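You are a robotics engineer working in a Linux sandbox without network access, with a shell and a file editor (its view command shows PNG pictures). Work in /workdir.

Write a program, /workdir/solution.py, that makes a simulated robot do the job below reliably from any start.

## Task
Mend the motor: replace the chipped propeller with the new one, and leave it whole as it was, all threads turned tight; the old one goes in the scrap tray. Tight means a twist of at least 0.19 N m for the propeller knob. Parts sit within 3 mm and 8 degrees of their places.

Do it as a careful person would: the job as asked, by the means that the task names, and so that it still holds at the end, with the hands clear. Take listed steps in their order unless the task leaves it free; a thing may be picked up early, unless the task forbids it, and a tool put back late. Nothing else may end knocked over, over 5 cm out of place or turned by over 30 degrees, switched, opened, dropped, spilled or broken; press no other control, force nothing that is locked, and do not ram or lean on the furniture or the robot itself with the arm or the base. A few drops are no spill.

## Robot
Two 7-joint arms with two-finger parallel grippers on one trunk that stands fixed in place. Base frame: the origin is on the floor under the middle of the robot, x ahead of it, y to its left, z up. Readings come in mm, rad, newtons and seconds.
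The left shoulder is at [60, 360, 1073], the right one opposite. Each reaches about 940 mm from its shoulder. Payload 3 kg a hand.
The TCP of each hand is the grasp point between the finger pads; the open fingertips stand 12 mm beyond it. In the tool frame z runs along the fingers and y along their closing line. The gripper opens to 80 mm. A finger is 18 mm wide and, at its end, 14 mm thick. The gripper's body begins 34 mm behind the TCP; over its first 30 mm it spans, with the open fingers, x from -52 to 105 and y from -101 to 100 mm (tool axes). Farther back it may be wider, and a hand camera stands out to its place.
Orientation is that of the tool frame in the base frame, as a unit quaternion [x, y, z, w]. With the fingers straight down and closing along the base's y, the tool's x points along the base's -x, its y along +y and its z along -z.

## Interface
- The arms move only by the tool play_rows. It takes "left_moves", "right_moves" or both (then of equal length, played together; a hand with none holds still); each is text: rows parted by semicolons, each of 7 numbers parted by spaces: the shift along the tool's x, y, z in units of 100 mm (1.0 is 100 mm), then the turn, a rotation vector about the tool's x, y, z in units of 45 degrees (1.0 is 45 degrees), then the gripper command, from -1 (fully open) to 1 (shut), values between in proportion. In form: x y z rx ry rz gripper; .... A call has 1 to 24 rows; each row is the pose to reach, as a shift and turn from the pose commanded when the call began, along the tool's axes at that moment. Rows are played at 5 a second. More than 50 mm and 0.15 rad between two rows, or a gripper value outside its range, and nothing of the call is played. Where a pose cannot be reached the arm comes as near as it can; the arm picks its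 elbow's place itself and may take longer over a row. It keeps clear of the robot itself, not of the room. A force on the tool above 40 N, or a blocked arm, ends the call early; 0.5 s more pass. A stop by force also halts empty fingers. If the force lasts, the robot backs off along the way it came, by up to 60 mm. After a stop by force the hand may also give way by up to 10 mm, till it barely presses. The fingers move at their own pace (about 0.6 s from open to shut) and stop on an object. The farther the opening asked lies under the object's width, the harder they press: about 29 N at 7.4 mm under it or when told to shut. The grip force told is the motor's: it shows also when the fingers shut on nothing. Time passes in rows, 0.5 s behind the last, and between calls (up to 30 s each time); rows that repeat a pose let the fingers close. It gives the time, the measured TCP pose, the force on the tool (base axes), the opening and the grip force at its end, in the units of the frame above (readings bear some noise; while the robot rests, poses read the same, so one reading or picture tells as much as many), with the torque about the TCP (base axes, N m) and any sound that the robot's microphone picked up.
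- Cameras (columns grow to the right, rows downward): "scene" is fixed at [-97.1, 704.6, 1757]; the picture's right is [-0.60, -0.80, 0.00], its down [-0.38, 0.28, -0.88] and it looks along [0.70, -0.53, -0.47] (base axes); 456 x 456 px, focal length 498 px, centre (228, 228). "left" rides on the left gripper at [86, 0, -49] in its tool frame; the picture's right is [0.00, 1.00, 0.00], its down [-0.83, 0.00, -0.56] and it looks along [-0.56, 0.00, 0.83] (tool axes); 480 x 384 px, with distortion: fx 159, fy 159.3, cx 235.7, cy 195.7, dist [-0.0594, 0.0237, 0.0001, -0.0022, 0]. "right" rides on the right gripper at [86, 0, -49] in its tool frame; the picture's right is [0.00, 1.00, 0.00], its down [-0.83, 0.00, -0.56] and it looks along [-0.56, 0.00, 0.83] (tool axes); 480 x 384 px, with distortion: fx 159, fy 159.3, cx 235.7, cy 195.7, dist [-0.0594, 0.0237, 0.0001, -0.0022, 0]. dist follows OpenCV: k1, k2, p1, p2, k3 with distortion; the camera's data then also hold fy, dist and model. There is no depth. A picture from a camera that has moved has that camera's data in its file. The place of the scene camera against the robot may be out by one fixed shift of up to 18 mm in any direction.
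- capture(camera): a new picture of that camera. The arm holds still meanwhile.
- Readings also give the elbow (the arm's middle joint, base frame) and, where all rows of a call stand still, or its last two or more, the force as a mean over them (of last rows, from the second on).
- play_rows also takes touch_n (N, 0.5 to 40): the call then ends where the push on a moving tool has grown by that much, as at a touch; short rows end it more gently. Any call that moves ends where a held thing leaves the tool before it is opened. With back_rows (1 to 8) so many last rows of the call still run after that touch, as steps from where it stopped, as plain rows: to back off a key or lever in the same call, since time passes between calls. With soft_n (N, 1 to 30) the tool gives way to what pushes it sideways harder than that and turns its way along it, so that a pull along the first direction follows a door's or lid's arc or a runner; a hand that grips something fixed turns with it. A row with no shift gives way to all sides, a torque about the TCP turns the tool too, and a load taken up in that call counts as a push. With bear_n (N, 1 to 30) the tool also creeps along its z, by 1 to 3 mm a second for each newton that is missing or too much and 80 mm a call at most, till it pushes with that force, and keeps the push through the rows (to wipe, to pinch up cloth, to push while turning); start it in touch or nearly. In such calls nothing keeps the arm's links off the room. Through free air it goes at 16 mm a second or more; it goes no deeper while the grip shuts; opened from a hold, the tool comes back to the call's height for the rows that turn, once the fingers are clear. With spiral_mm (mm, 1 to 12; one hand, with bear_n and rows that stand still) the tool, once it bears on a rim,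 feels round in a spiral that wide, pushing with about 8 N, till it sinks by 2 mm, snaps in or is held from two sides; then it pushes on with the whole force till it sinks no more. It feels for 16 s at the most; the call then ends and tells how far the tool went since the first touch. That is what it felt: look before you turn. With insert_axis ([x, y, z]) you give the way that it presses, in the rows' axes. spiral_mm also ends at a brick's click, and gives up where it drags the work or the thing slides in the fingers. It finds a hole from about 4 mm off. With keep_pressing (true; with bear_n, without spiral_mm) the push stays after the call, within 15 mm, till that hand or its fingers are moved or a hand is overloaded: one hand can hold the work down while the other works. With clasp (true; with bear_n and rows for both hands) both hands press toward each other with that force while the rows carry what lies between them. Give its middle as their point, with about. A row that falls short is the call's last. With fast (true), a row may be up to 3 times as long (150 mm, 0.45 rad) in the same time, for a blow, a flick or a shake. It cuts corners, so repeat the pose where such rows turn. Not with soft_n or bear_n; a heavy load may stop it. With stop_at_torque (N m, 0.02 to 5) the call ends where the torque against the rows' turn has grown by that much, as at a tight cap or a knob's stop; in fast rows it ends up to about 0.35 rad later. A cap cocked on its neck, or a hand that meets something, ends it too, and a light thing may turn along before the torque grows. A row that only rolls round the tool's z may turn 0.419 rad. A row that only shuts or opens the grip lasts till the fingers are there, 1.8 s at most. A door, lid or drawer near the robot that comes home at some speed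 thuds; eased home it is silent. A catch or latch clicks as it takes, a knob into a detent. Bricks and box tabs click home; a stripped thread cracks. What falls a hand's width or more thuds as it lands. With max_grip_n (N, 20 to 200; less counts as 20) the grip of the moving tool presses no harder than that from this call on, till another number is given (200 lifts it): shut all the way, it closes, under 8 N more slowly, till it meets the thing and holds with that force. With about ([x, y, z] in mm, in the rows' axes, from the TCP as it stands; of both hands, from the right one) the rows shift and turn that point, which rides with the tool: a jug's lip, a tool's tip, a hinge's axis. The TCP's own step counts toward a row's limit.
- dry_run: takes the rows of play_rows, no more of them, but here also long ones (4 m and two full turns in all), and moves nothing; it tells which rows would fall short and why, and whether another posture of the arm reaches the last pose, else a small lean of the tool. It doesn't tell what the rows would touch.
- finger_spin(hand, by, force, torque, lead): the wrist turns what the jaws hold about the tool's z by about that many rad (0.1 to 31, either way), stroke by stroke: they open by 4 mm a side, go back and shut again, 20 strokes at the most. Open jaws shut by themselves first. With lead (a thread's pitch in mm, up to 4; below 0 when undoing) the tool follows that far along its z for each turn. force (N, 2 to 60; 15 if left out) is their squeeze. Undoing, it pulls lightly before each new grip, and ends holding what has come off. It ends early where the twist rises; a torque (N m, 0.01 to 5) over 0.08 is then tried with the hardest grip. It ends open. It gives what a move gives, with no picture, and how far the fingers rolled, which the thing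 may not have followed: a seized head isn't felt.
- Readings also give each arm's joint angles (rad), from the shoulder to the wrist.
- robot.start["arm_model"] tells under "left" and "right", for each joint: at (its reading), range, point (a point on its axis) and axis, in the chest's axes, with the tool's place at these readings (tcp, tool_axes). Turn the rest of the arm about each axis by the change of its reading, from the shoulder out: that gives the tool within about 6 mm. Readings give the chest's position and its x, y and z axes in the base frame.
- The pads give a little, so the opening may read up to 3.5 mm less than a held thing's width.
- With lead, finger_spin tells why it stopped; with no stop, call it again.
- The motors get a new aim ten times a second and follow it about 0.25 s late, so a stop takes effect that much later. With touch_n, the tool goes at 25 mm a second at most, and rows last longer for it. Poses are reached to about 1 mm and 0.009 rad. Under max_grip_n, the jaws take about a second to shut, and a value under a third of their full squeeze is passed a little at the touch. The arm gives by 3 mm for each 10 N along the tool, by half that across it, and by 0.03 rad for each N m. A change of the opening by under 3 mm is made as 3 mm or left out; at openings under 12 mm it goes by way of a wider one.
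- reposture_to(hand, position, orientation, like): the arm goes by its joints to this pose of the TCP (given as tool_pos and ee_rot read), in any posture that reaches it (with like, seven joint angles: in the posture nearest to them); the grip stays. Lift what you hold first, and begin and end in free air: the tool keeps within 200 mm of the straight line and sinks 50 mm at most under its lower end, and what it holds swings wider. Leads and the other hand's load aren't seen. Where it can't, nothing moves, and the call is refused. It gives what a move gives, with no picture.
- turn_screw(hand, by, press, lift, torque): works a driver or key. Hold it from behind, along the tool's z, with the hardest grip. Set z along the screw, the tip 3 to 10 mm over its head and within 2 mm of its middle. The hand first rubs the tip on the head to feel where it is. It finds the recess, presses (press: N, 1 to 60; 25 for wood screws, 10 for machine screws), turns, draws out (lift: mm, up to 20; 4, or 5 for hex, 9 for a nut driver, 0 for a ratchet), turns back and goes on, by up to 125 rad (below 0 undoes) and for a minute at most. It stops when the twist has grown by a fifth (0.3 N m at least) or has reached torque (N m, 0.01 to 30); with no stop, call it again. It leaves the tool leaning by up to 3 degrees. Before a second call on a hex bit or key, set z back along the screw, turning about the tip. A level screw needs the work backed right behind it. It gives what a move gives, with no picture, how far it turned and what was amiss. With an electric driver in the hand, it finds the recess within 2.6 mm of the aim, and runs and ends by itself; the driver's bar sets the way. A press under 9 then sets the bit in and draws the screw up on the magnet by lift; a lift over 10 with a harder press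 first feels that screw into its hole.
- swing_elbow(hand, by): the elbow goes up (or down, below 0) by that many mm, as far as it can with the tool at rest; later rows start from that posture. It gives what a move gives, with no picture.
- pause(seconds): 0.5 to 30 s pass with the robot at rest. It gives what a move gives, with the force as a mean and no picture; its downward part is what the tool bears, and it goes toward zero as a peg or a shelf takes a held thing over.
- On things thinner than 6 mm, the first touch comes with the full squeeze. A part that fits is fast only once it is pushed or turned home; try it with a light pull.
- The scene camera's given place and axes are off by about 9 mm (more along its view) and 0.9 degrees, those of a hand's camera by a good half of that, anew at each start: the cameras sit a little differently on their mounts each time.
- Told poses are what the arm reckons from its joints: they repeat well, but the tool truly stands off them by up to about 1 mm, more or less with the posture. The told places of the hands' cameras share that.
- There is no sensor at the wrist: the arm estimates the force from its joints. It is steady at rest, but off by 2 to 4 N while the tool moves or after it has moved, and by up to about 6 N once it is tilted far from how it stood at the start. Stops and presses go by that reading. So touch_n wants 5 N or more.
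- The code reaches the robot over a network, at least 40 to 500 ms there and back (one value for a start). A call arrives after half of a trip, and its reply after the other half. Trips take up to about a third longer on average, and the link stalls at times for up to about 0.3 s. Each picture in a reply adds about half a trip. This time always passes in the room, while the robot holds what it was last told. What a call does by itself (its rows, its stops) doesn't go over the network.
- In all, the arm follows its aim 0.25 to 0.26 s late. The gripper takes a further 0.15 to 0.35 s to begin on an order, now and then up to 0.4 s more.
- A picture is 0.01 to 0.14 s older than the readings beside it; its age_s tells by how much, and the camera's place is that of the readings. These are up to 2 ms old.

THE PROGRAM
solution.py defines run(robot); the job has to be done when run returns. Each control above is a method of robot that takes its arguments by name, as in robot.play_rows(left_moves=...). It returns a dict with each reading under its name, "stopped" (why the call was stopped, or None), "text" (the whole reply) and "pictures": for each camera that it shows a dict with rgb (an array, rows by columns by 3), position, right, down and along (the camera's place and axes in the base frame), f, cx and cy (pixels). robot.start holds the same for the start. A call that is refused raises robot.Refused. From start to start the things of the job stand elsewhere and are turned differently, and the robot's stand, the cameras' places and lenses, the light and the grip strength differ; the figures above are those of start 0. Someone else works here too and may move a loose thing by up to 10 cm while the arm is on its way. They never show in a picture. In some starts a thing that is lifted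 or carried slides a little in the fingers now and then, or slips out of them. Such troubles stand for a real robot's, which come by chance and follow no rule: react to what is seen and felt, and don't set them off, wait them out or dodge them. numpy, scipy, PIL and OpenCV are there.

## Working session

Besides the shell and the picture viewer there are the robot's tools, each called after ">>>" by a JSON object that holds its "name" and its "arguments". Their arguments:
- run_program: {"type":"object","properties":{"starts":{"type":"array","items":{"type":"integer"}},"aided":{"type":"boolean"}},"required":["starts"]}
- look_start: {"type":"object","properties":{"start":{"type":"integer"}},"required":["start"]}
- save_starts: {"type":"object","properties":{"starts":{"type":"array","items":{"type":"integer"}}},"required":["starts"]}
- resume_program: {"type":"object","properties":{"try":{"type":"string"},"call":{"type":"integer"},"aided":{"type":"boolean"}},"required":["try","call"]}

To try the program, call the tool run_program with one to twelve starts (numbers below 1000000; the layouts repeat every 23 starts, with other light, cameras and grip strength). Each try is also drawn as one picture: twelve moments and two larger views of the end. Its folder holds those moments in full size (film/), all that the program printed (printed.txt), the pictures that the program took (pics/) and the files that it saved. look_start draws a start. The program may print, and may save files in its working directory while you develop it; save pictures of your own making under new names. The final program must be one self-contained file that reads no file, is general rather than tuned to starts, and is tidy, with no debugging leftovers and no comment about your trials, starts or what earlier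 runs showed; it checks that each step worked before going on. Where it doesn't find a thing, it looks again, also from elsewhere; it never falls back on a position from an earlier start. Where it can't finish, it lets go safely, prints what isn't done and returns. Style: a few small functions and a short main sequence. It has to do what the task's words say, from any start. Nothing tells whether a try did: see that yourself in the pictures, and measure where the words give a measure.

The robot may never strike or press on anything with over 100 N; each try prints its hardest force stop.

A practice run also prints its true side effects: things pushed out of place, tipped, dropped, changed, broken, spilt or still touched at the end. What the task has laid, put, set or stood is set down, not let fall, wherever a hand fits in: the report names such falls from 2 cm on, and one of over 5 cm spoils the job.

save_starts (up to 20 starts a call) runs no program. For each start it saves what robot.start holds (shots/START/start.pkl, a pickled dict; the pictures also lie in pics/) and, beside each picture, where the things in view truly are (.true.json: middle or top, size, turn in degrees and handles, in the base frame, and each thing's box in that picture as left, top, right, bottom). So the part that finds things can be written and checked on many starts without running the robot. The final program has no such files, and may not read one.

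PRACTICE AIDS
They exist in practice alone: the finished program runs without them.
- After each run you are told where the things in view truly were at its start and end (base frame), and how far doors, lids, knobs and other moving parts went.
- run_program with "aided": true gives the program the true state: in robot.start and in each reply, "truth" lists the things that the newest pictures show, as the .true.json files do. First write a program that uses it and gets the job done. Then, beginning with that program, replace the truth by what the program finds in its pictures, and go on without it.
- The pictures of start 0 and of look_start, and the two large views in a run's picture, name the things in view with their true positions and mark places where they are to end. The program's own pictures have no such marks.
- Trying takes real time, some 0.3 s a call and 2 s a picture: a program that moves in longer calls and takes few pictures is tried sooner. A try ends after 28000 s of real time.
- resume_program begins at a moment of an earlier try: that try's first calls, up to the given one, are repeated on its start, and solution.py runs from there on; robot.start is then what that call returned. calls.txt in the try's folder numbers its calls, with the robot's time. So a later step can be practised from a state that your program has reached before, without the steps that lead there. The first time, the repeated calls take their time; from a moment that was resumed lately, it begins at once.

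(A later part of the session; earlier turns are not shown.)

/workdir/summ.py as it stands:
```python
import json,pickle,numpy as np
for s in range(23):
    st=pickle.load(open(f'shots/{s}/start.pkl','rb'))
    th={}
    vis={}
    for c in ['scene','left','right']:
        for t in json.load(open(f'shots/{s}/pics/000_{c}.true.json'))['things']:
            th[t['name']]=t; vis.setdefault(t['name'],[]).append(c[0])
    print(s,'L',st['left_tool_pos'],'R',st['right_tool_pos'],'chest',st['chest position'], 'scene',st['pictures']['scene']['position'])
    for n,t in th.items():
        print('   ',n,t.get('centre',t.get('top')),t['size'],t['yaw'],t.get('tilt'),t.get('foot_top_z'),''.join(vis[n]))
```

View /workdir/v/scene0.png

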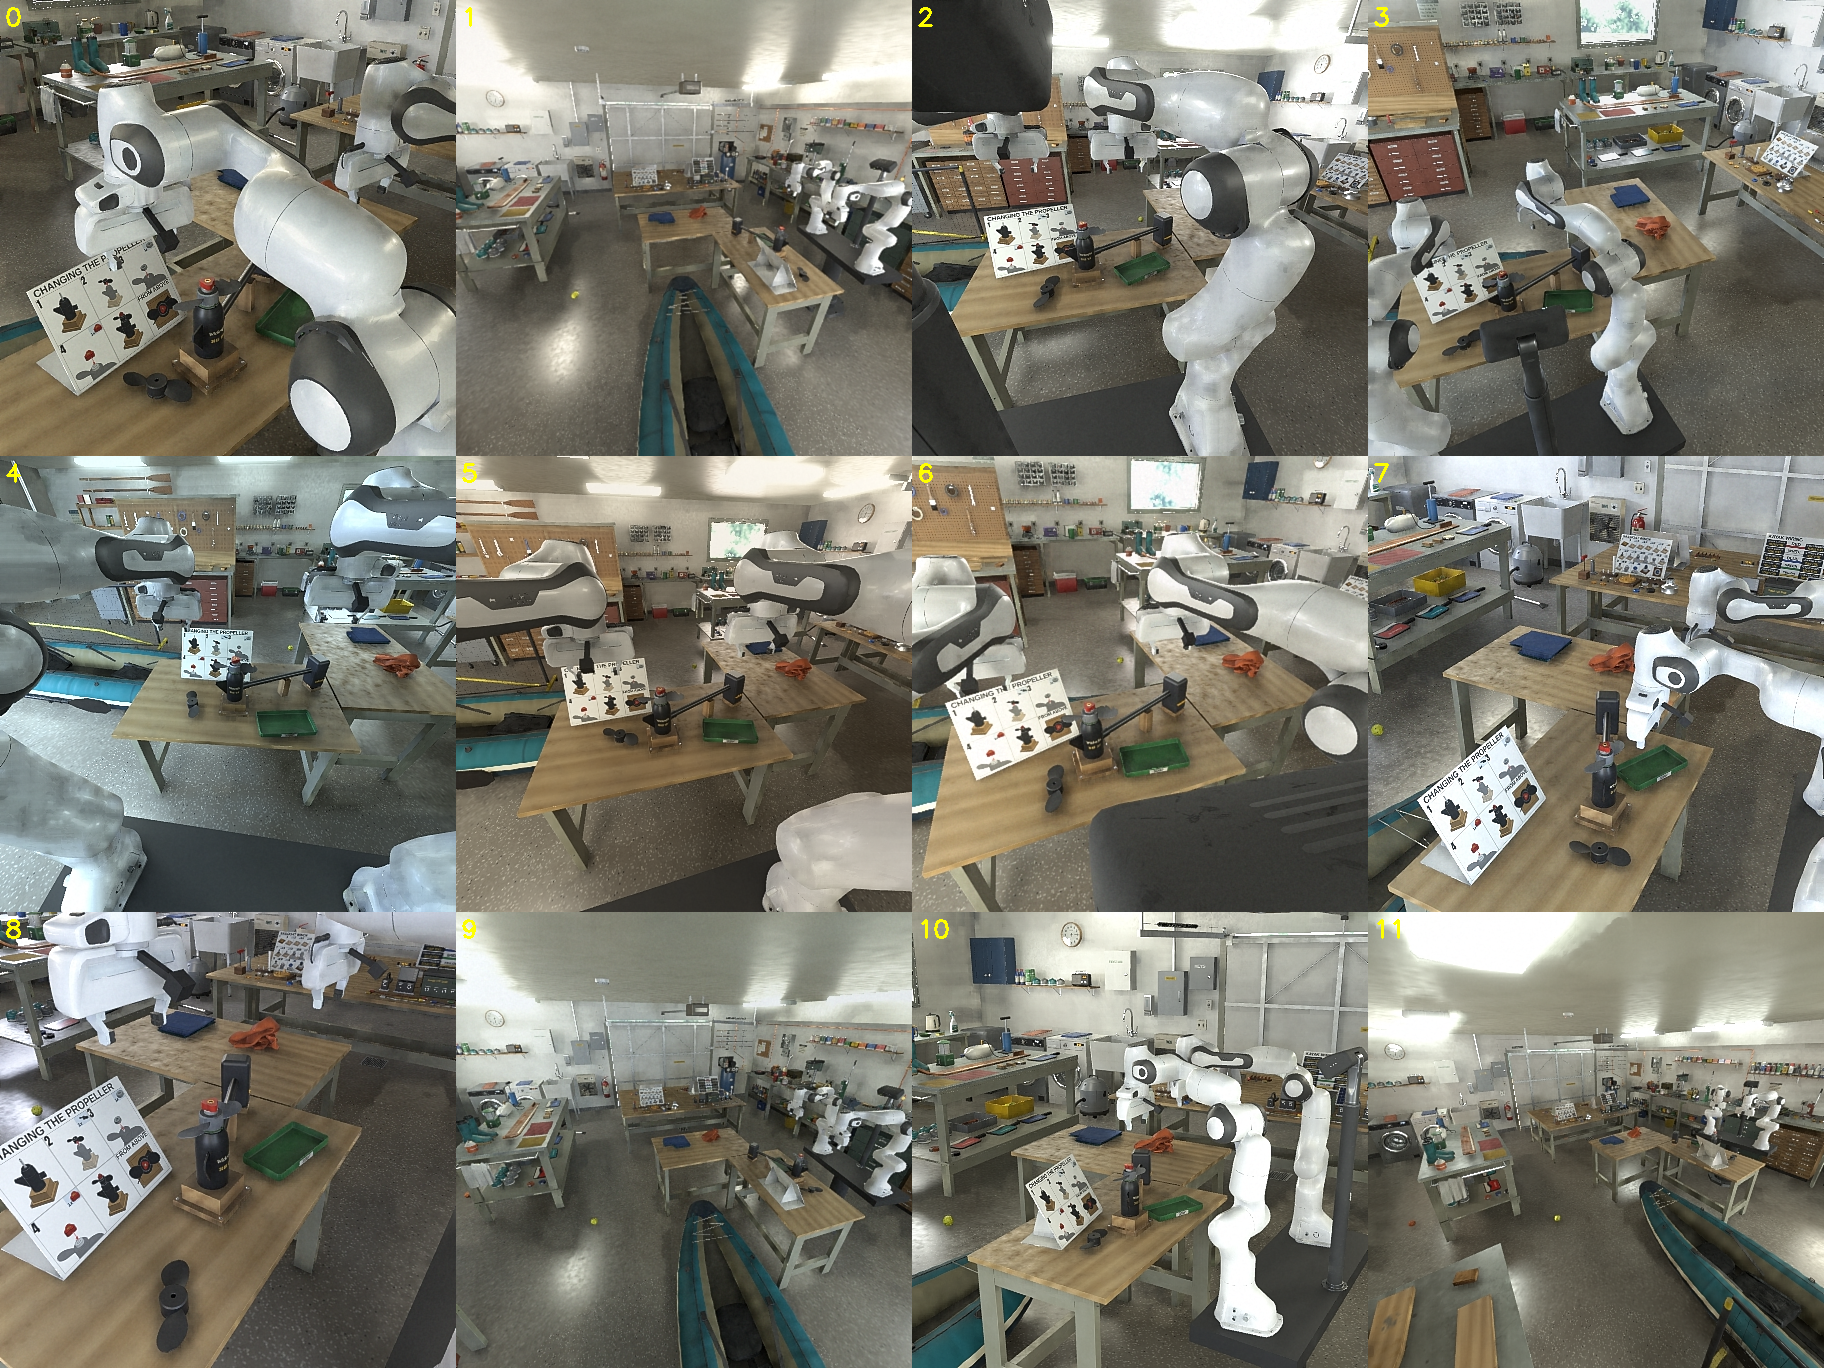

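View /workdir/v/left0.png

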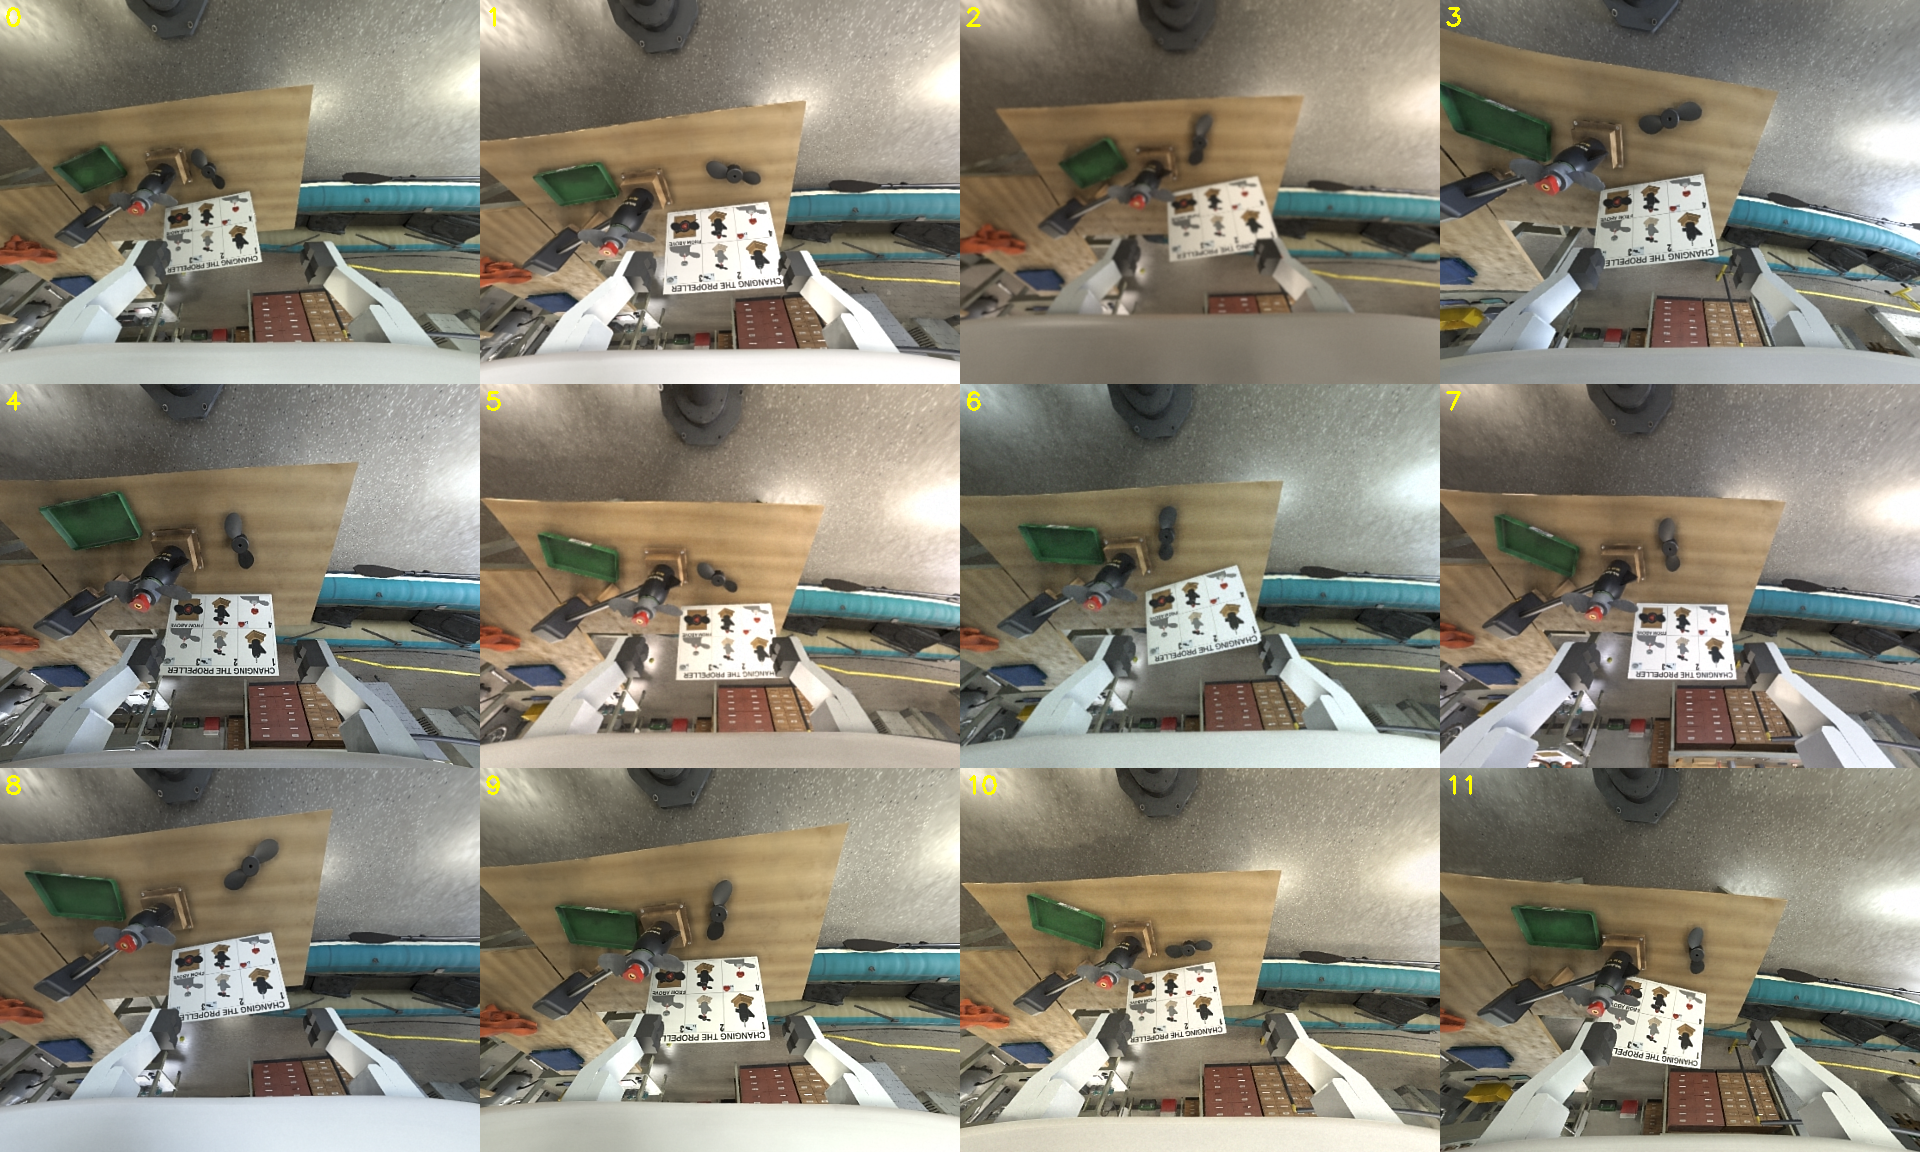

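```bash
cd /workdir; python3 -c "
import pickle,numpy as np
from scipy.spatial.transform import Rotation as R
np.set_printoptions(precision=3,suppress=True,linewidth=200)
for s in range(23):
    st=pickle.load(open(f'shots/{s}/start.pkl','rb'))
    for h in ['left','right']:
        p=st['pictures'][h]; Rm=R.from_quat(st[h+'_ee_rot']).as_matrix()
        print(s,h[0],(Rm.T@(p['position']-st[h+'_tool_pos'])).round(1),Rm.T@p['along'],p['f'],p['fy'],p['cx'],p['cy'],p['dist'],p['model'],p['rgb'].shape[:2],np.round(st[h+'_ee_rot'],2))
"; python3 -c "
import cv2
im=cv2.imread('/workdir/shots/8/pics/000_scene.png')
cv2.imwrite('/workdir/v/a.png',cv2.resize(im[130:456,0:340],None,fx=4,fy=4,interpolation=cv2.INTER_CUBIC))"
```

```text
0 l [ 84.9   0.1 -48. ] [-0.563 -0.001  0.826] 159.0 159.3 235.7 195.7 [-0.059  0.024  0.    -0.002  0.   ] radial (384, 480) [0. 1. 0. 0.]
0 r [ 85.7   0.2 -48.5] [-0.563 -0.002  0.826] 159.0 159.3 235.7 195.7 [-0.059  0.024  0.    -0.002  0.   ] radial (384, 480) [-0.  1.  0.  0.]
1 l [ 85.1   0.1 -48.1] [-0.563 -0.003  0.827] 159.0 159.3 235.7 195.7 [-0.059  0.024  0.    -0.002  0.   ] radial (384, 480) [0. 1. 0. 0.]
1 r [ 85.4   0.1 -48.5] [-0.561 -0.002  0.828] 159.0 159.3 235.7 195.7 [-0.059  0.024  0.    -0.002  0.   ] radial (384, 480) [0. 1. 0. 0.]
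2 l [ 85.    0.  -47.9] [-0.562 -0.     0.827] 159.0 159.3 235.7 195.7 [-0.059  0.024  0.    -0.002  0.   ] radial (384, 480) [0. 1. 0. 0.]
2 r [ 85.6   0.1 -48.2] [-0.562  0.     0.827] 159.0 159.3 235.7 195.7 [-0.059  0.024  0.    -0.002  0.   ] radial (384, 480) [0. 1. 0. 0.]
3 l [ 85.1   0.  -48.2] [-0.562  0.001  0.827] 159.0 159.3 235.7 195.7 [-0.059  0.024  0.    -0.002  0.   ] radial (384, 480) [ 0.  1.  0. -0.]
3 r [ 85.8   0.3 -48.3] [-0.562 -0.001  0.827] 159.0 159.3 235.7 195.7 [-0.059  0.024  0.    -0.002  0.   ] radial (384, 480) [0. 1. 0. 0.]
4 l [ 84.9   0.2 -48. ] [-0.562 -0.001  0.827] 159.0 159.3 235.7 195.7 [-0.059  0.024  0.    -0.002  0.   ] radial (384, 480) [0. 1. 0. 0.]
4 r [ 85.5   0.4 -48.5] [-0.562 -0.001  0.827] 159.0 159.3 235.7 195.7 [-0.059  0.024  0.    -0.002  0.   ] radial (384, 480) [0. 1. 0. 0.]
5 l [ 85.    0.1 -48.1] [-0.561 -0.     0.828] 159.0 159.3 235.7 195.7 [-0.059  0.024  0.    -0.002  0.   ] radial (384, 480) [0. 1. 0. 0.]
5 r [ 85.6   0.3 -48.5] [-0.561  0.001  0.828] 159.0 159.3 235.7 195.7 [-0.059  0.024  0.    -0.002  0.   ] radial (384, 480) [-0.  1.  0.  0.]
6 l [ 85.2   0.1 -48.1] [-0.562 -0.001  0.827] 159.0 159.3 235.7 195.7 [-0.059  0.024  0.    -0.002  0.   ] radial (384, 480) [0. 1. 0. 0.]
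6 r [ 85.6   0.4 -48.4] [-0.562 -0.001  0.827] 159.0 159.3 235.7 195.7 [-0.059  0.024  0.    -0.002  0.   ] radial (384, 480) [0. 1. 0. 0.]
7 l [ 84.7   0.4 -48. ] [-0.562  0.001  0.827] 159.0 159.3 235.7 195.7 [-0.059  0.024  0.    -0.002  0.   ] radial (384, 480) [0. 1. 0. 0.]
7 r [ 85.8   0.5 -48.3] [-0.563  0.002  0.826] 159.0 159.3 235.7 195.7 [-0.059  0.024  0.    -0.002  0.   ] radial (384, 480) [ 0.  1.  0. -0.]
8 l [ 85.1   0.1 -47.9] [-0.562 -0.     0.827] 159.0 159.3 235.7 195.7 [-0.059  0.024  0.    -0.002  0.   ] radial (384, 480) [0. 1. 0. 0.]
8 r [ 85.5   0.4 -48.3] [-0.562 -0.001  0.827] 159.0 159.3 235.7 195.7 [-0.059  0.024  0.    -0.002  0.   ] radial (384, 480) [0. 1. 0. 0.]
9 l [ 85.1   0.4 -47.9] [-0.562 -0.     0.827] 159.0 159.3 235.7 195.7 [-0.059  0.024  0.    -0.002  0.   ] radial (384, 480) [0. 1. 0. 0.]
9 r [ 85.8   0.3 -48.1] [-0.563 -0.     0.826] 159.0 159.3 235.7 195.7 [-0.059  0.024  0.    -0.002  0.   ] radial (384, 480) [ 0.  1.  0. -0.]
10 l [ 85.    0.4 -48. ] [-0.564 -0.001  0.826] 159.0 159.3 235.7 195.7 [-0.059  0.024  0.    -0.002  0.   ] radial (384, 480) [0. 1. 0. 0.]
10 r [ 85.8   0.1 -48.2] [-0.565 -0.     0.826] 159.0 159.3 235.7 195.7 [-0.059  0.024  0.    -0.002  0.   ] radial (384, 480) [0. 1. 0. 0.]
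11 l [ 84.9   0.1 -48.1] [-0.562 -0.     0.827] 159.0 159.3 235.7 195.7 [-0.059  0.024  0.    -0.002  0.   ] radial (384, 480) [0. 1. 0. 0.]
11 r [ 85.6  -0.1 -48.4] [-0.563  0.001  0.827] 159.0 159.3 235.7 195.7 [-0.059  0.024  0.    -0.002  0.   ] radial (384, 480) [ 0.  1.  0. -0.]
12 l [ 85.   0. -48.] [-0.561  0.001  0.828] 159.0 159.3 235.7 195.7 [-0.059  0.024  0.    -0.002  0.   ] radial (384, 480) [0. 1. 0. 0.]
12 r [ 85.7   0.3 -48.3] [-0.562 -0.     0.827] 159.0 159.3 235.7 195.7 [-0.059  0.024  0.    -0.002  0.   ] radial (384, 480) [0. 1. 0. 0.]
13 l [ 85.1   0.2 -48. ] [-0.562  0.     0.827] 159.0 159.3 235.7 195.7 [-0.059  0.024  0.    -0.002  0.   ] radial (384, 480) [-0.  1.  0.  0.]
13 r [ 85.5   0.4 -48.4] [-0.562  0.001  0.827] 159.0 159.3 235.7 195.7 [-0.059  0.024  0.    -0.002  0.   ] radial (384, 480) [-0.  1.  0. -0.]
14 l [ 85.    0.3 -47.6] [-0.563  0.001  0.826] 159.0 159.3 235.7 195.7 [-0.059  0.024  0.    -0.002  0.   ] radial (384, 480) [-0.  1.  0.  0.]
14 r [ 85.7   0.3 -48.5] [-0.562  0.002  0.827] 159.0 159.3 235.7 195.7 [-0.059  0.024  0.    -0.002  0.   ] radial (384, 480) [0. 1. 0. 0.]
15 l [ 85.1   0.4 -48.1] [-0.561  0.001  0.828] 159.0 159.3 235.7 195.7 [-0.059  0.024  0.    -0.002  0.   ] radial (384, 480) [0. 1. 0. 0.]
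15 r [ 85.8   0.3 -48. ] [-0.563  0.002  0.827] 159.0 159.3 235.7 195.7 [-0.059  0.024  0.    -0.002  0.   ] radial (384, 480) [ 0.  1.  0. -0.]
16 l [ 85.    0.2 -48.1] [-0.562 -0.001  0.827] 159.0 159.3 235.7 195.7 [-0.059  0.024  0.    -0.002  0.   ] radial (384, 480) [0. 1. 0. 0.]
16 r [ 85.6   0.2 -48.4] [-0.562 -0.001  0.827] 159.0 159.3 235.7 195.7 [-0.059  0.024  0.    -0.002  0.   ] radial (384, 480) [0. 1. 0. 0.]
17 l [ 85.    0.3 -48.1] [-0.563 -0.002  0.826] 159.0 159.3 235.7 195.7 [-0.059  0.024  0.    -0.002  0.   ] radial (384, 480) [0. 1. 0. 0.]
17 r [ 85.4   0.1 -48. ] [-0.564 -0.002  0.826] 159.0 159.3 235.7 195.7 [-0.059  0.024  0.    -0.002  0.   ] radial (384, 480) [0. 1. 0. 0.]
18 l [ 85.    0.2 -48.1] [-0.563 -0.002  0.827] 159.0 159.3 235.7 195.7 [-0.059  0.024  0.    -0.002  0.   ] radial (384, 480) [0. 1. 0. 0.]
18 r [ 85.7   0.4 -48.3] [-0.563 -0.002  0.826] 159.0 159.3 235.7 195.7 [-0.059  0.024  0.    -0.002  0.   ] radial (384, 480) [0. 1. 0. 0.]
19 l [ 85.1   0.4 -48.3] [-0.563  0.001  0.827] 159.0 159.3 235.7 195.7 [-0.059  0.024  0.    -0.002  0.   ] radial (384, 480) [ 0.  1. -0. -0.]
19 r [ 85.6   0.3 -48.1] [-0.563  0.001  0.826] 159.0 159.3 235.7 195.7 [-0.059  0.024  0.    -0.002  0.   ] radial (384, 480) [-0.  1.  0.  0.]
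20 l [ 85.2   0.1 -47.8] [-0.561  0.001  0.828] 159.0 159.3 235.7 195.7 [-0.059  0.024  0.    -0.002  0.   ] radial (384, 480) [0. 1. 0. 0.]
20 r [ 85.6   0.3 -48.2] [-0.561 -0.     0.828] 159.0 159.3 235.7 195.7 [-0.059  0.024  0.    -0.002  0.   ] radial (384, 480) [-0.  1.  0.  0.]
21 l [ 85.1   0.1 -48.1] [-0.561 -0.     0.828] 159.0 159.3 235.7 195.7 [-0.059  0.024  0.    -0.002  0.   ] radial (384, 480) [0. 1. 0. 0.]
21 r [ 85.4   0.5 -48.4] [-0.562 -0.001  0.827] 159.0 159.3 235.7 195.7 [-0.059  0.024  0.    -0.002  0.   ] radial (384, 480) [-0.  1. -0.  0.]
22 l [ 85.1   0.1 -48.2] [-0.562 -0.     0.827] 159.0 159.3 235.7 195.7 [-0.059  0.024  0.    -0.002  0.   ] radial (384, 480) [-0.  1.  0.  0.]
22 r [ 85.7   0.4 -48.5] [-0.562  0.001  0.827] 159.0 159.3 235.7 195.7 [-0.059  0.024  0.    -0.002  0.   ] radial (384, 480) [0. 1. 0. 0.]
```

View /workdir/v/a.png

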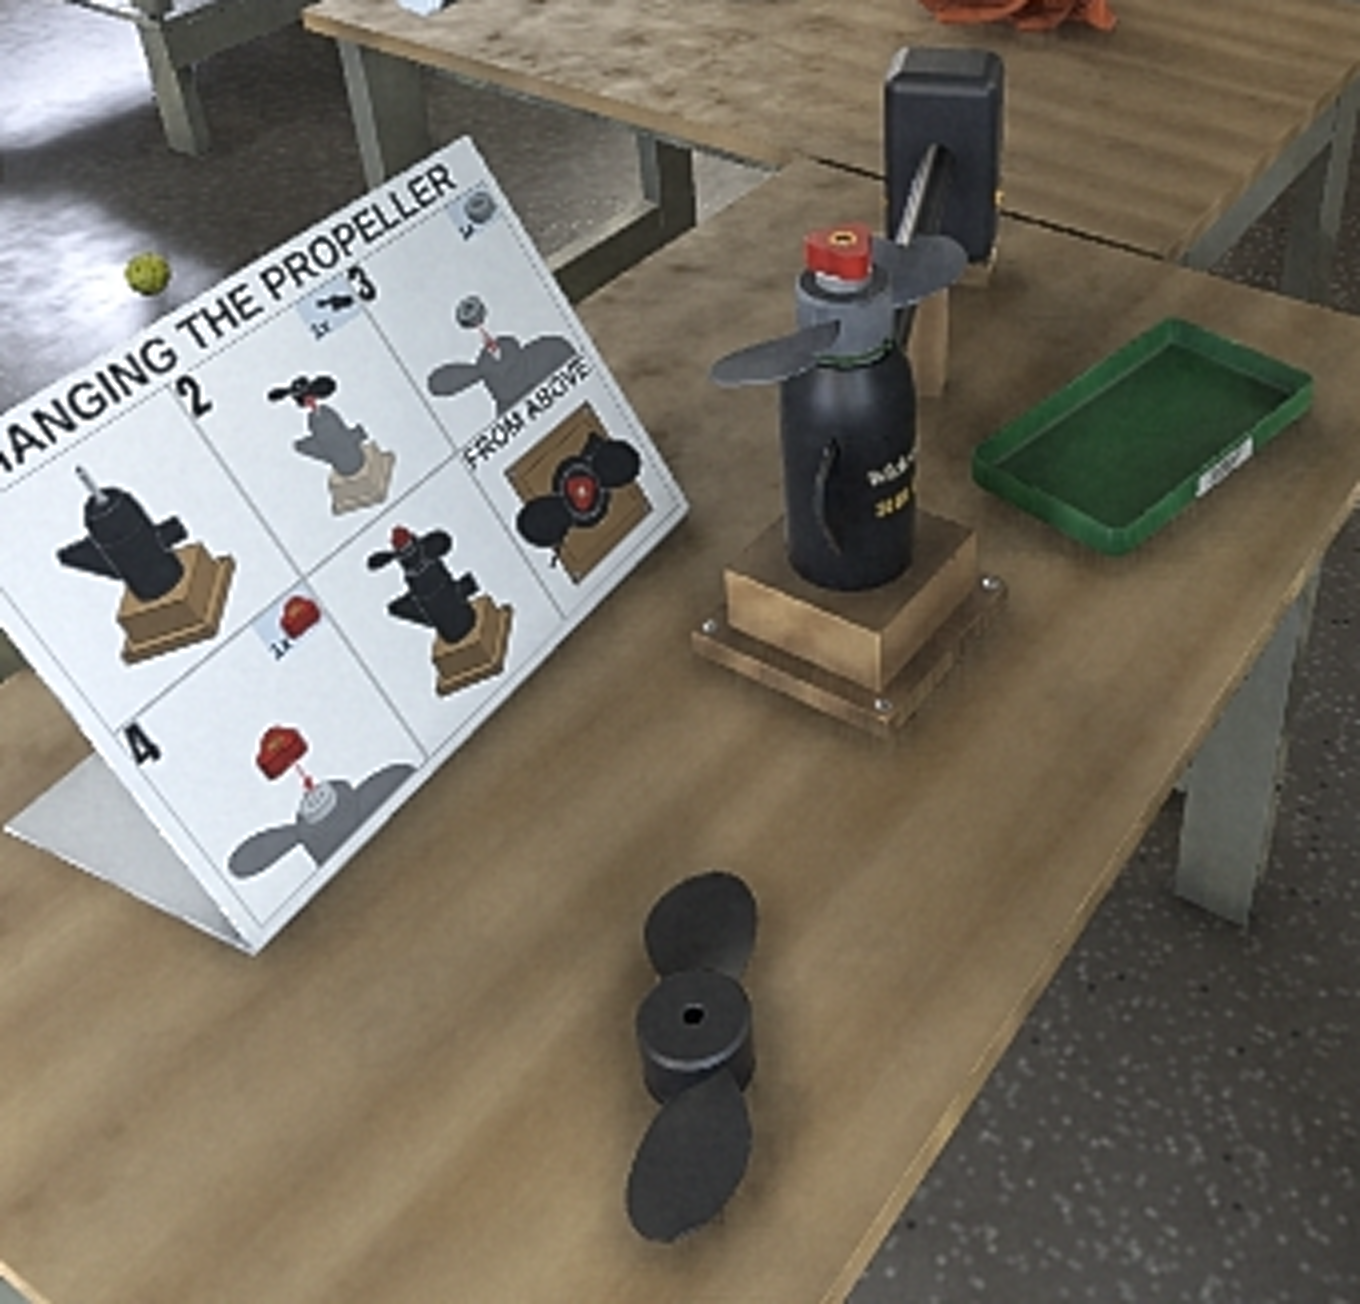

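```bash
cd /workdir
cat > lib0.py <<'E'
import numpy as np, pickle, cv2
from scipy.spatial.transform import Rotation as Rot
np.set_printoptions(precision=2,suppress=True,linewidth=200)
def down(yaw_deg, tilt_deg=0):
    """tool z down; yaw 0: tool x along base -x"""
    return Rot.from_euler('z',yaw_deg,degrees=True).as_matrix()@np.diag([-1.,1,-1])@Rot.from_euler('y',tilt_deg,degrees=True).as_matrix()
LOG=[]
class Arm:
    def __init__(s,robot,side):
        s.r=robot; s.side=side; s.last=robot.start; s.grip=1-2*s.last[side+'_width']/80; s.grip=float(np.clip(s.grip,-1,1))
        if s.last[side+'_grasp_force']>5: s.grip=1.
        s.sync()
    def sync(s):
        s.p,s.R=s.meas()
    def meas(s):
        return np.array(s.last[s.side+'_tool_pos'],float),Rot.from_quat(s.last[s.side+'_ee_rot']).as_matrix()
    def note(s,rep,tag):
        s.last=rep; h=s.side
        p,R=s.meas()
        print(f"[{tag}] t={rep['clock']} p={p} err={p-s.p} rerr={np.degrees(Rot.from_matrix(R@s.R.T).as_rotvec())} F={rep[h+'_force']} T={rep[h+'_ft_torque']} w={rep[h+'_width']} g={rep[h+'_grasp_force']} stop={rep['stopped']} pics={list(rep.get('pictures',{}))}")
        extra=[l for l in rep['text'].split('\n') if not l.startswith(('left_','right_','chest','clock'))]
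        if extra: print('    ',extra)
        return rep
    def go(s,p=None,R=None,width=None,step=40,ang=0.13,hold=0,tag='go',**kw):
        p=s.p if p is None else np.array(p,float); R=s.R if R is None else R
        if width is not None: s.grip=float(np.clip(1-2*width/80,-1,1))
        while True:
            d=s.R.T@(p-s.p); rv=Rot.from_matrix(s.R.T@R).as_rotvec()
            n=max(1,int(np.ceil(max(np.linalg.norm(d)/step,np.linalg.norm(rv)/ang))))
            m=min(n,24-hold)
            fr=[i/n for i in range(1,m+1)]+[m/n]*hold
            rows='; '.join(' '.join(f'{v:.5f}' for v in [*(d*f/100),*(rv*f/(np.pi/4)),s.grip]) for f in fr)
            rep=s.r.play_rows(**{s.side+'_moves':rows},**kw)
            s.p,s.R=s.p+s.R@d*m/n,s.R@Rot.from_rotvec(rv*m/n).as_matrix()
            s.note(rep,tag)
            if rep['stopped'] or 'bear_n' in kw or 'soft_n' in kw: s.sync(); return rep
            if m==n: return rep
    def call(s,name,**kw):
        rep=getattr(s.r,name)(**kw); s.note(rep,name); s.sync(); return rep
    def snap(s,name,cam=None):
        rep=s.r.capture(camera=cam or s.side); s.last=rep
        pic=rep['pictures'][cam or s.side]
        LOG.append(dict(name=name,pic=pic,rep={k:v for k,v in rep.items() if k!='pictures'},side=s.side))
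        pickle.dump(LOG,open('log.pkl','wb'))
        return rep
def truth(rep,name):
    return [t for t in rep['truth'] if t['name']==name][0]
E
cat > mk.sh <<'E'
#!/bin/bash
# mk.sh body.py : lib0 + body -> solution.py
cat lib0.py $1 > solution.py
E
chmod +x mk.sh
cat > e1.py <<'E'
def run(robot):
    print(robot.start['truth'])
    A=Arm(robot,'left')
    m=np.array(truth(robot.start,'anode washer')['centre'])
    n=np.array(truth(robot.start,'new propeller')['centre'])
    A.go([m[0],m[1],1120],down(0)); r=A.snap('a'); print(r.keys()); print(r['text']); print(r['truth'])
    A.go([m[0],m[1],1060],down(0)); A.snap('b')
    A.go([m[0]+60,m[1],1065],down(0,-25)); A.snap('c')
    A.go([m[0],m[1],1060],down(60)); A.snap('d')
    A.go([m[0],m[1],1060],down(-90)); A.snap('e')
    A.go([m[0],m[1],1120],down(0))
    A.go([n[0],n[1],1100],down(0))
    A.go([n[0],n[1],850],down(0)); A.snap('f')
    A.go([n[0],n[1],805],down(0)); A.snap('g')
    A.go([n[0],n[1],1100],down(0))
E
./mk.sh e1.py
```

```text
(no output)
```

>>> {"name": "run_program", "arguments": {"starts": [8], "aided": true}}

```text
start 8: the program ran to its end; ended at 29 s after 17 calls; force stops 0; side effects: none; picture: runs/003_start8/film.png
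truly, at the start (base frame, mm): new propeller middle [536.0, 385.0, 760.0], turned 134.0 degrees; anode washer middle [676.0, 90.0, 1008.0], turned -84.0 degrees; propeller knob middle [677.0, 87.0, 1022.0], turned -84.0 degrees; chipped propeller middle [676.0, 90.0, 983.0], turned -84.0 degrees; scrap tray top [629.0, -203.0, 744.0], turned -95.0 degrees
truly, at the end (base frame, mm): new propeller middle [536.0, 385.0, 760.0], turned 134.0 degrees; anode washer middle [676.0, 90.0, 1008.0], turned -84.0 degrees; propeller knob middle [677.0, 87.0, 1022.0], turned -84.0 degrees; chipped propeller middle [676.0, 90.0, 983.0], turned -84.0 degrees; scrap tray top [629.0, -203.0, 744.0], turned -95.0 degrees
], 'size': [36.0, 39.0, 16.0], 'yaw': -84.0, 'tilt': 0, 'foot_top_z': [1014.0, 1030.0]}, {'name': 'chipped propeller', 'centre': [676.0, 90.0, 983.0], 'size': [200.0, 65.0, 40.0], 'yaw': -84.0, 'tilt': 0, 'foot_top_z': [963.0, 1003.0]}, {'name': 'scrap tray', 'top': [629.0, -203.0, 744.0], 'size': [254.0, 134.0], 'yaw': -95.0}, {'name': 'propeller leaflet', 'centre': [900.0, 293.0, 873.0], 'size': [420.0, 193.0, 265.0], 'yaw': -79.0, 'tilt': 0, 'foot_top_z': [740.0, 1005.0]}]
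[go] t=4.2 p=[ 676.2   90.3 1060. ] err=[0.2 0.3 0. ] rerr=[ 0.   -0.11  0.  ] F=[0.6, 1.2, -0.1] T=[-0.07, 0.06, -0.03] w=80.1 g=0.1 stop=None pics=[]
     ["left joints allow a turn about the tool's z of: [4.538, -1.745]"]
[go] t=6.3 p=[ 736.1   90.4 1065.1] err=[0.1 0.4 0.1] rerr=[-0.27  0.04  0.17] F=[0.2, 2.5, -0.3] T=[-0.2, 0.08, -0.14] w=80.1 g=0.1 stop=None pics=[]
     ["left joints allow a turn about the tool's z of: [4.538, -1.571]"]
[go] t=9.6 p=[ 676.1   90.2 1060. ] err=[0.1 0.2 0. ] rerr=[ 0.  -0.   0.1] F=[1.7, 1.1, -2.8] T=[-0.02, 0.24, -0.07] w=80.1 g=0.0 stop=None pics=[]
     ["left joints allow a turn about the tool's z of: [5.585, -0.698]"]
[go] t=15.2 p=[ 675.7   90.  1059.9] err=[-0.3  0.  -0.1] rerr=[ 0.24 -0.08 -0.16] F=[0.4, 1.7, -1.8] T=[-0.09, 0.17, -0.05] w=80.1 g=0.1 stop=None pics=[]
     ["left joints allow a turn about the tool's z of: [2.967, -3.316]"]
[go] t=19.1 p=[ 676.1   90.6 1120. ] err=[0.1 0.6 0. ] rerr=[ 0.   -0.23  0.34] F=[-0.1, 2.6, -3.3] T=[-0.14, 0.03, -0.15] w=80.1 g=0.1 stop=None pics=[]
     ["left joints allow a turn about the tool's z of: [4.189, -1.745]"]
[go] t=21.8 p=[ 535.4  385.5 1099.8] err=[-0.6  0.5 -0.2] rerr=[-0.23 -0.34  0.  ] F=[-1.3, 0.6, -1.9] T=[0.02, -0.06, 0.03] w=80.1 g=0.0 stop=None pics=[]
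     ["left joints allow a turn about the tool's z of: [3.665, -2.094]"]
[go] t=24.0 p=[536.3 385.4 849.8] err=[ 0.3  0.4 -0.2] rerr=[0. 0. 0.] F=[-0.7, 2.8, -1.4] T=[-0.26, -0.09, 0.01] w=80.1 g=0.0 stop=None pics=[]
     ["left joints allow a turn about the tool's z of: [4.363, -2.269]"]
[go] t=25.6 p=[536.9 385.4 805.7] err=[0.9 0.4 0.7] rerr=[-0.   -0.11 -0.  ] F=[0.1, 1.7, 0.4] T=[-0.11, 0.07, 0.0] w=80.1 g=0.1 stop=None pics=[]
     ["left joints allow a turn about the tool's z of: [4.363, -2.967]"]
[go] t=28.7 p=[ 536.   385.3 1100.6] err=[0.  0.3 0.6] rerr=[-0.   -0.11 -0.  ] F=[0.4, 3.9, -3.1] T=[-0.26, 0.11, 0.02] w=80.1 g=0.1 stop=None pics=[]
     ["left joints allow a turn about the tool's z of: [3.665, -2.094]"]
```

```bash
cd /workdir; ls runs/003_start8 runs/003_start8/pics; head -c 2500 runs/003_start8/printed.txt | tail -c 1700; cat runs/003_start8/calls.txt | cut -c1-150 | head -5; cat > show.py <<'E'
import sys,pickle,cv2,numpy as np
# show.py run names... : crop+zoom montage
def montage(ims,cols):
    h=max(i.shape[0] for i in ims); w=max(i.shape[1] for i in ims)
    ims=[np.pad(i,((0,h-i.shape[0]),(0,w-i.shape[1]),(0,0))) for i in ims]
    while len(ims)%cols: ims.append(ims[0]*0)
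    return np.vstack([np.hstack(ims[i:i+cols]) for i in range(0,len(ims),cols)])
if __name__=='__main__':
    L=pickle.load(open(sys.argv[1]+'/log.pkl','rb'))
    x0,y0,x1,y1,z,cols=map(float,sys.argv[2].split(','))
    names=sys.argv[3:]
    ims=[]
    for e in L:
        if names and e['name'] not in names: continue
        im=cv2.resize(e['pic']['rgb'][int(y0):int(y1),int(x0):int(x1)],None,fx=z,fy=z,interpolation=cv2.INTER_CUBIC).copy()
        cv2.putText(im,e['name'],(5,20),0,0.7,(255,255,0),2); ims.append(im)
    cv2.imwrite('v/a.png',montage(ims,int(cols))[...,::-1])
E
python3 show.py runs/003_start8 130,130,350,330,2.5,3 b c d e f g
```

```text
runs/003_start8:
calls.txt
film
film.png
log.pkl
pics
printed.txt
solution.py

runs/003_start8/pics:
000_left.json
000_left.png
000_right.json
000_right.png
000_scene.json
000_scene.png
002_left.json
002_left.png
004_left.json
004_left.png
007_left.json
007_left.png
009_left.json
009_left.png
012_left.json
012_left.png
017_left.json
017_left.png
019_left.json
019_left.png
80.1 g=0.2 stop=None pics=[]
     ["left joints allow a turn about the tool's z of: [4.189, -1.745]"]
dict_keys(['stopped', 'text', 'taken', 'truth', 'pictures'])
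taken
[{'name': 'new propeller', 'centre': [536.0, 385.0, 760.0], 'size': [200.0, 65.0, 40.0], 'yaw': 134.0, 'tilt': 0, 'foot_top_z': [740.0, 780.0]}, {'name': 'anode washer', 'centre': [676.0, 90.0, 1008.0], 'size': [31.0, 31.0, 10.0], 'yaw': -84.0, 'tilt': 0, 'foot_top_z': [1003.0, 1013.0]}, {'name': 'propeller knob', 'centre': [677.0, 87.0, 1022.0], 'size': [36.0, 39.0, 16.0], 'yaw': -84.0, 'tilt': 0, 'foot_top_z': [1014.0, 1030.0]}, {'name': 'chipped propeller', 'centre': [676.0, 90.0, 983.0], 'size': [200.0, 65.0, 40.0], 'yaw': -84.0, 'tilt': 0, 'foot_top_z': [963.0, 1003.0]}, {'name': 'scrap tray', 'top': [629.0, -203.0, 744.0], 'size': [254.0, 134.0], 'yaw': -95.0}, {'name': 'propeller leaflet', 'centre': [900.0, 293.0, 873.0], 'size': [420.0, 193.0, 265.0], 'yaw': -79.0, 'tilt': 0, 'foot_top_z': [740.0, 1005.0]}]
[go] t=4.2 p=[ 676.2   90.3 1060. ] err=[0.2 0.3 0. ] rerr=[ 0.   -0.11  0.  ] F=[0.6, 1.2, -0.1] T=[-0.07, 0.06, -0.03] w=80.1 g=0.1 stop=None pics=[]
     ["left joints allow a turn about the tool's z of: [4.538, -1.745]"]
[go] t=6.3 p=[ 736.1   90.4 1065.1] err=[0.1 0.4 0.1] rerr=[-0.27  0.04  0.17] F=[0.2, 2.5, -0.3] T=[-0.2, 0.08, -0.14] w=80.1 g=0.1 stop=None pics=[]
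     ["left joints allow a turn about the tool's z of: [4.538, -1.571]"]
[go] t=9.6 p=[ 676.1   90.2 1060. ] err=[0.1 0.2 0. ] rerr=[ 0.  -0.   0.1] F=[1.7, 1.1, -2.8] T=[-0.02, 0.24, -0.07] w=80.1 g=0.0 stop=None pics=[]
     ["left joints allow a turn about the tool's z of: [5.585, -0.698]"]
[go] t=15.2 p=[ 675.7   90.  10591 2.4 s play_rows
2 2.8 s capture
3 4.2 s play_rows
4 4.5 s capture
5 6.3 s play_rows
```

View /workdir/v/a.png

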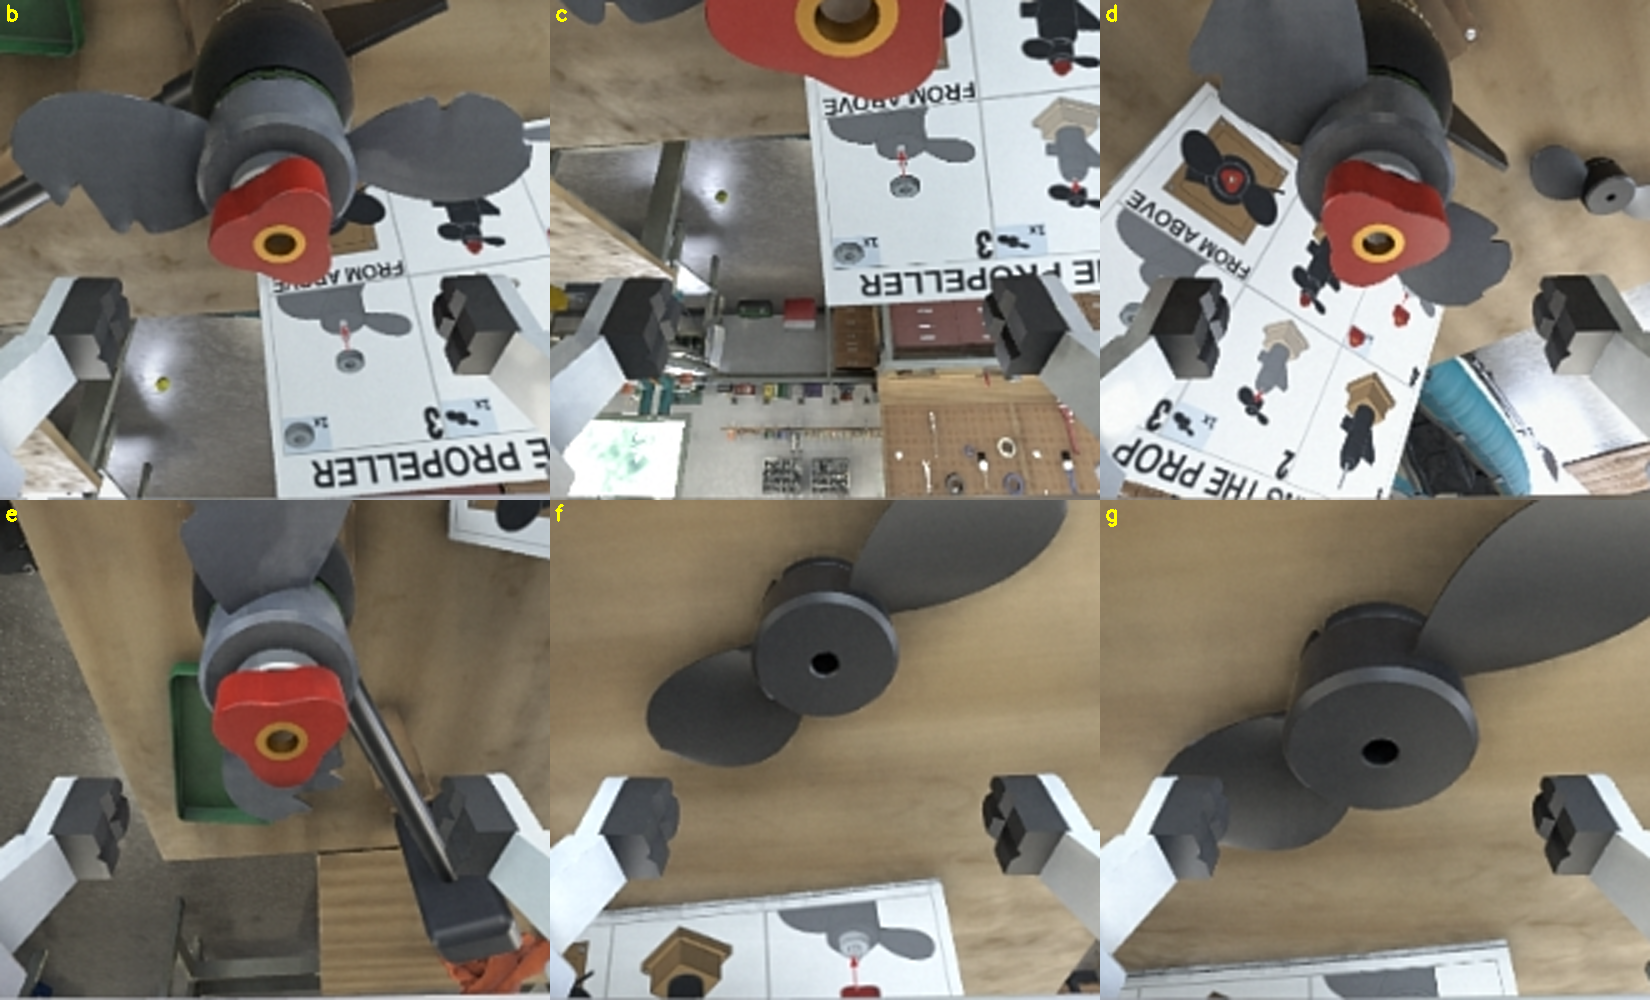

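```bash
cd /workdir
sed -i "s/rep=s.r.capture(camera=cam or s.side); s.last=rep/rep=s.r.capture(camera=cam or s.side)/; s/rep={k:v for k,v in rep.items() if k!='pictures'},side/rep={k:v for k,v in s.last.items() if k!='pictures'},truth=rep.get('truth'),side/" lib0.py
sed -i "s/if not l.startswith(('left_','right_','chest','clock'))/if not l.startswith(('left_','right_','chest','clock','left joints','right joints'))/" lib0.py
cat >> lib0.py <<'E'
def tr(rep,*names):
    for t in rep.get('truth',[]):
        if any(n in t['name'] for n in names): print('      T',t['name'],t.get('centre',t.get('top')),t['yaw'],t.get('tilt'),t.get('foot_top_z'))
E
cat > e2.py <<'E'
def run(robot):
    A=Arm(robot,'left')
    m=np.array(truth(robot.start,'anode washer')['centre'])
    A.go([m[0],m[1],1080],down(0),width=60)
    A.go([m[0],m[1],1026],down(0),step=15); A.snap('a')
    A.go(width=0,hold=3); tr(A.snap('b'),'knob')
    A.go(width=50,hold=3)
    for i in range(6):
        r=A.call('finger_spin',hand='left',by=-6.28,force=30,lead=-1.5,torque=1.0)
        if i==0: print(r['text'], r.keys())
        tr(A.snap('s%d'%i),'knob','washer','chipped')
        if r['left_grasp_force']>5: break
E
./mk.sh e2.py
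```

```text
(no output)
```

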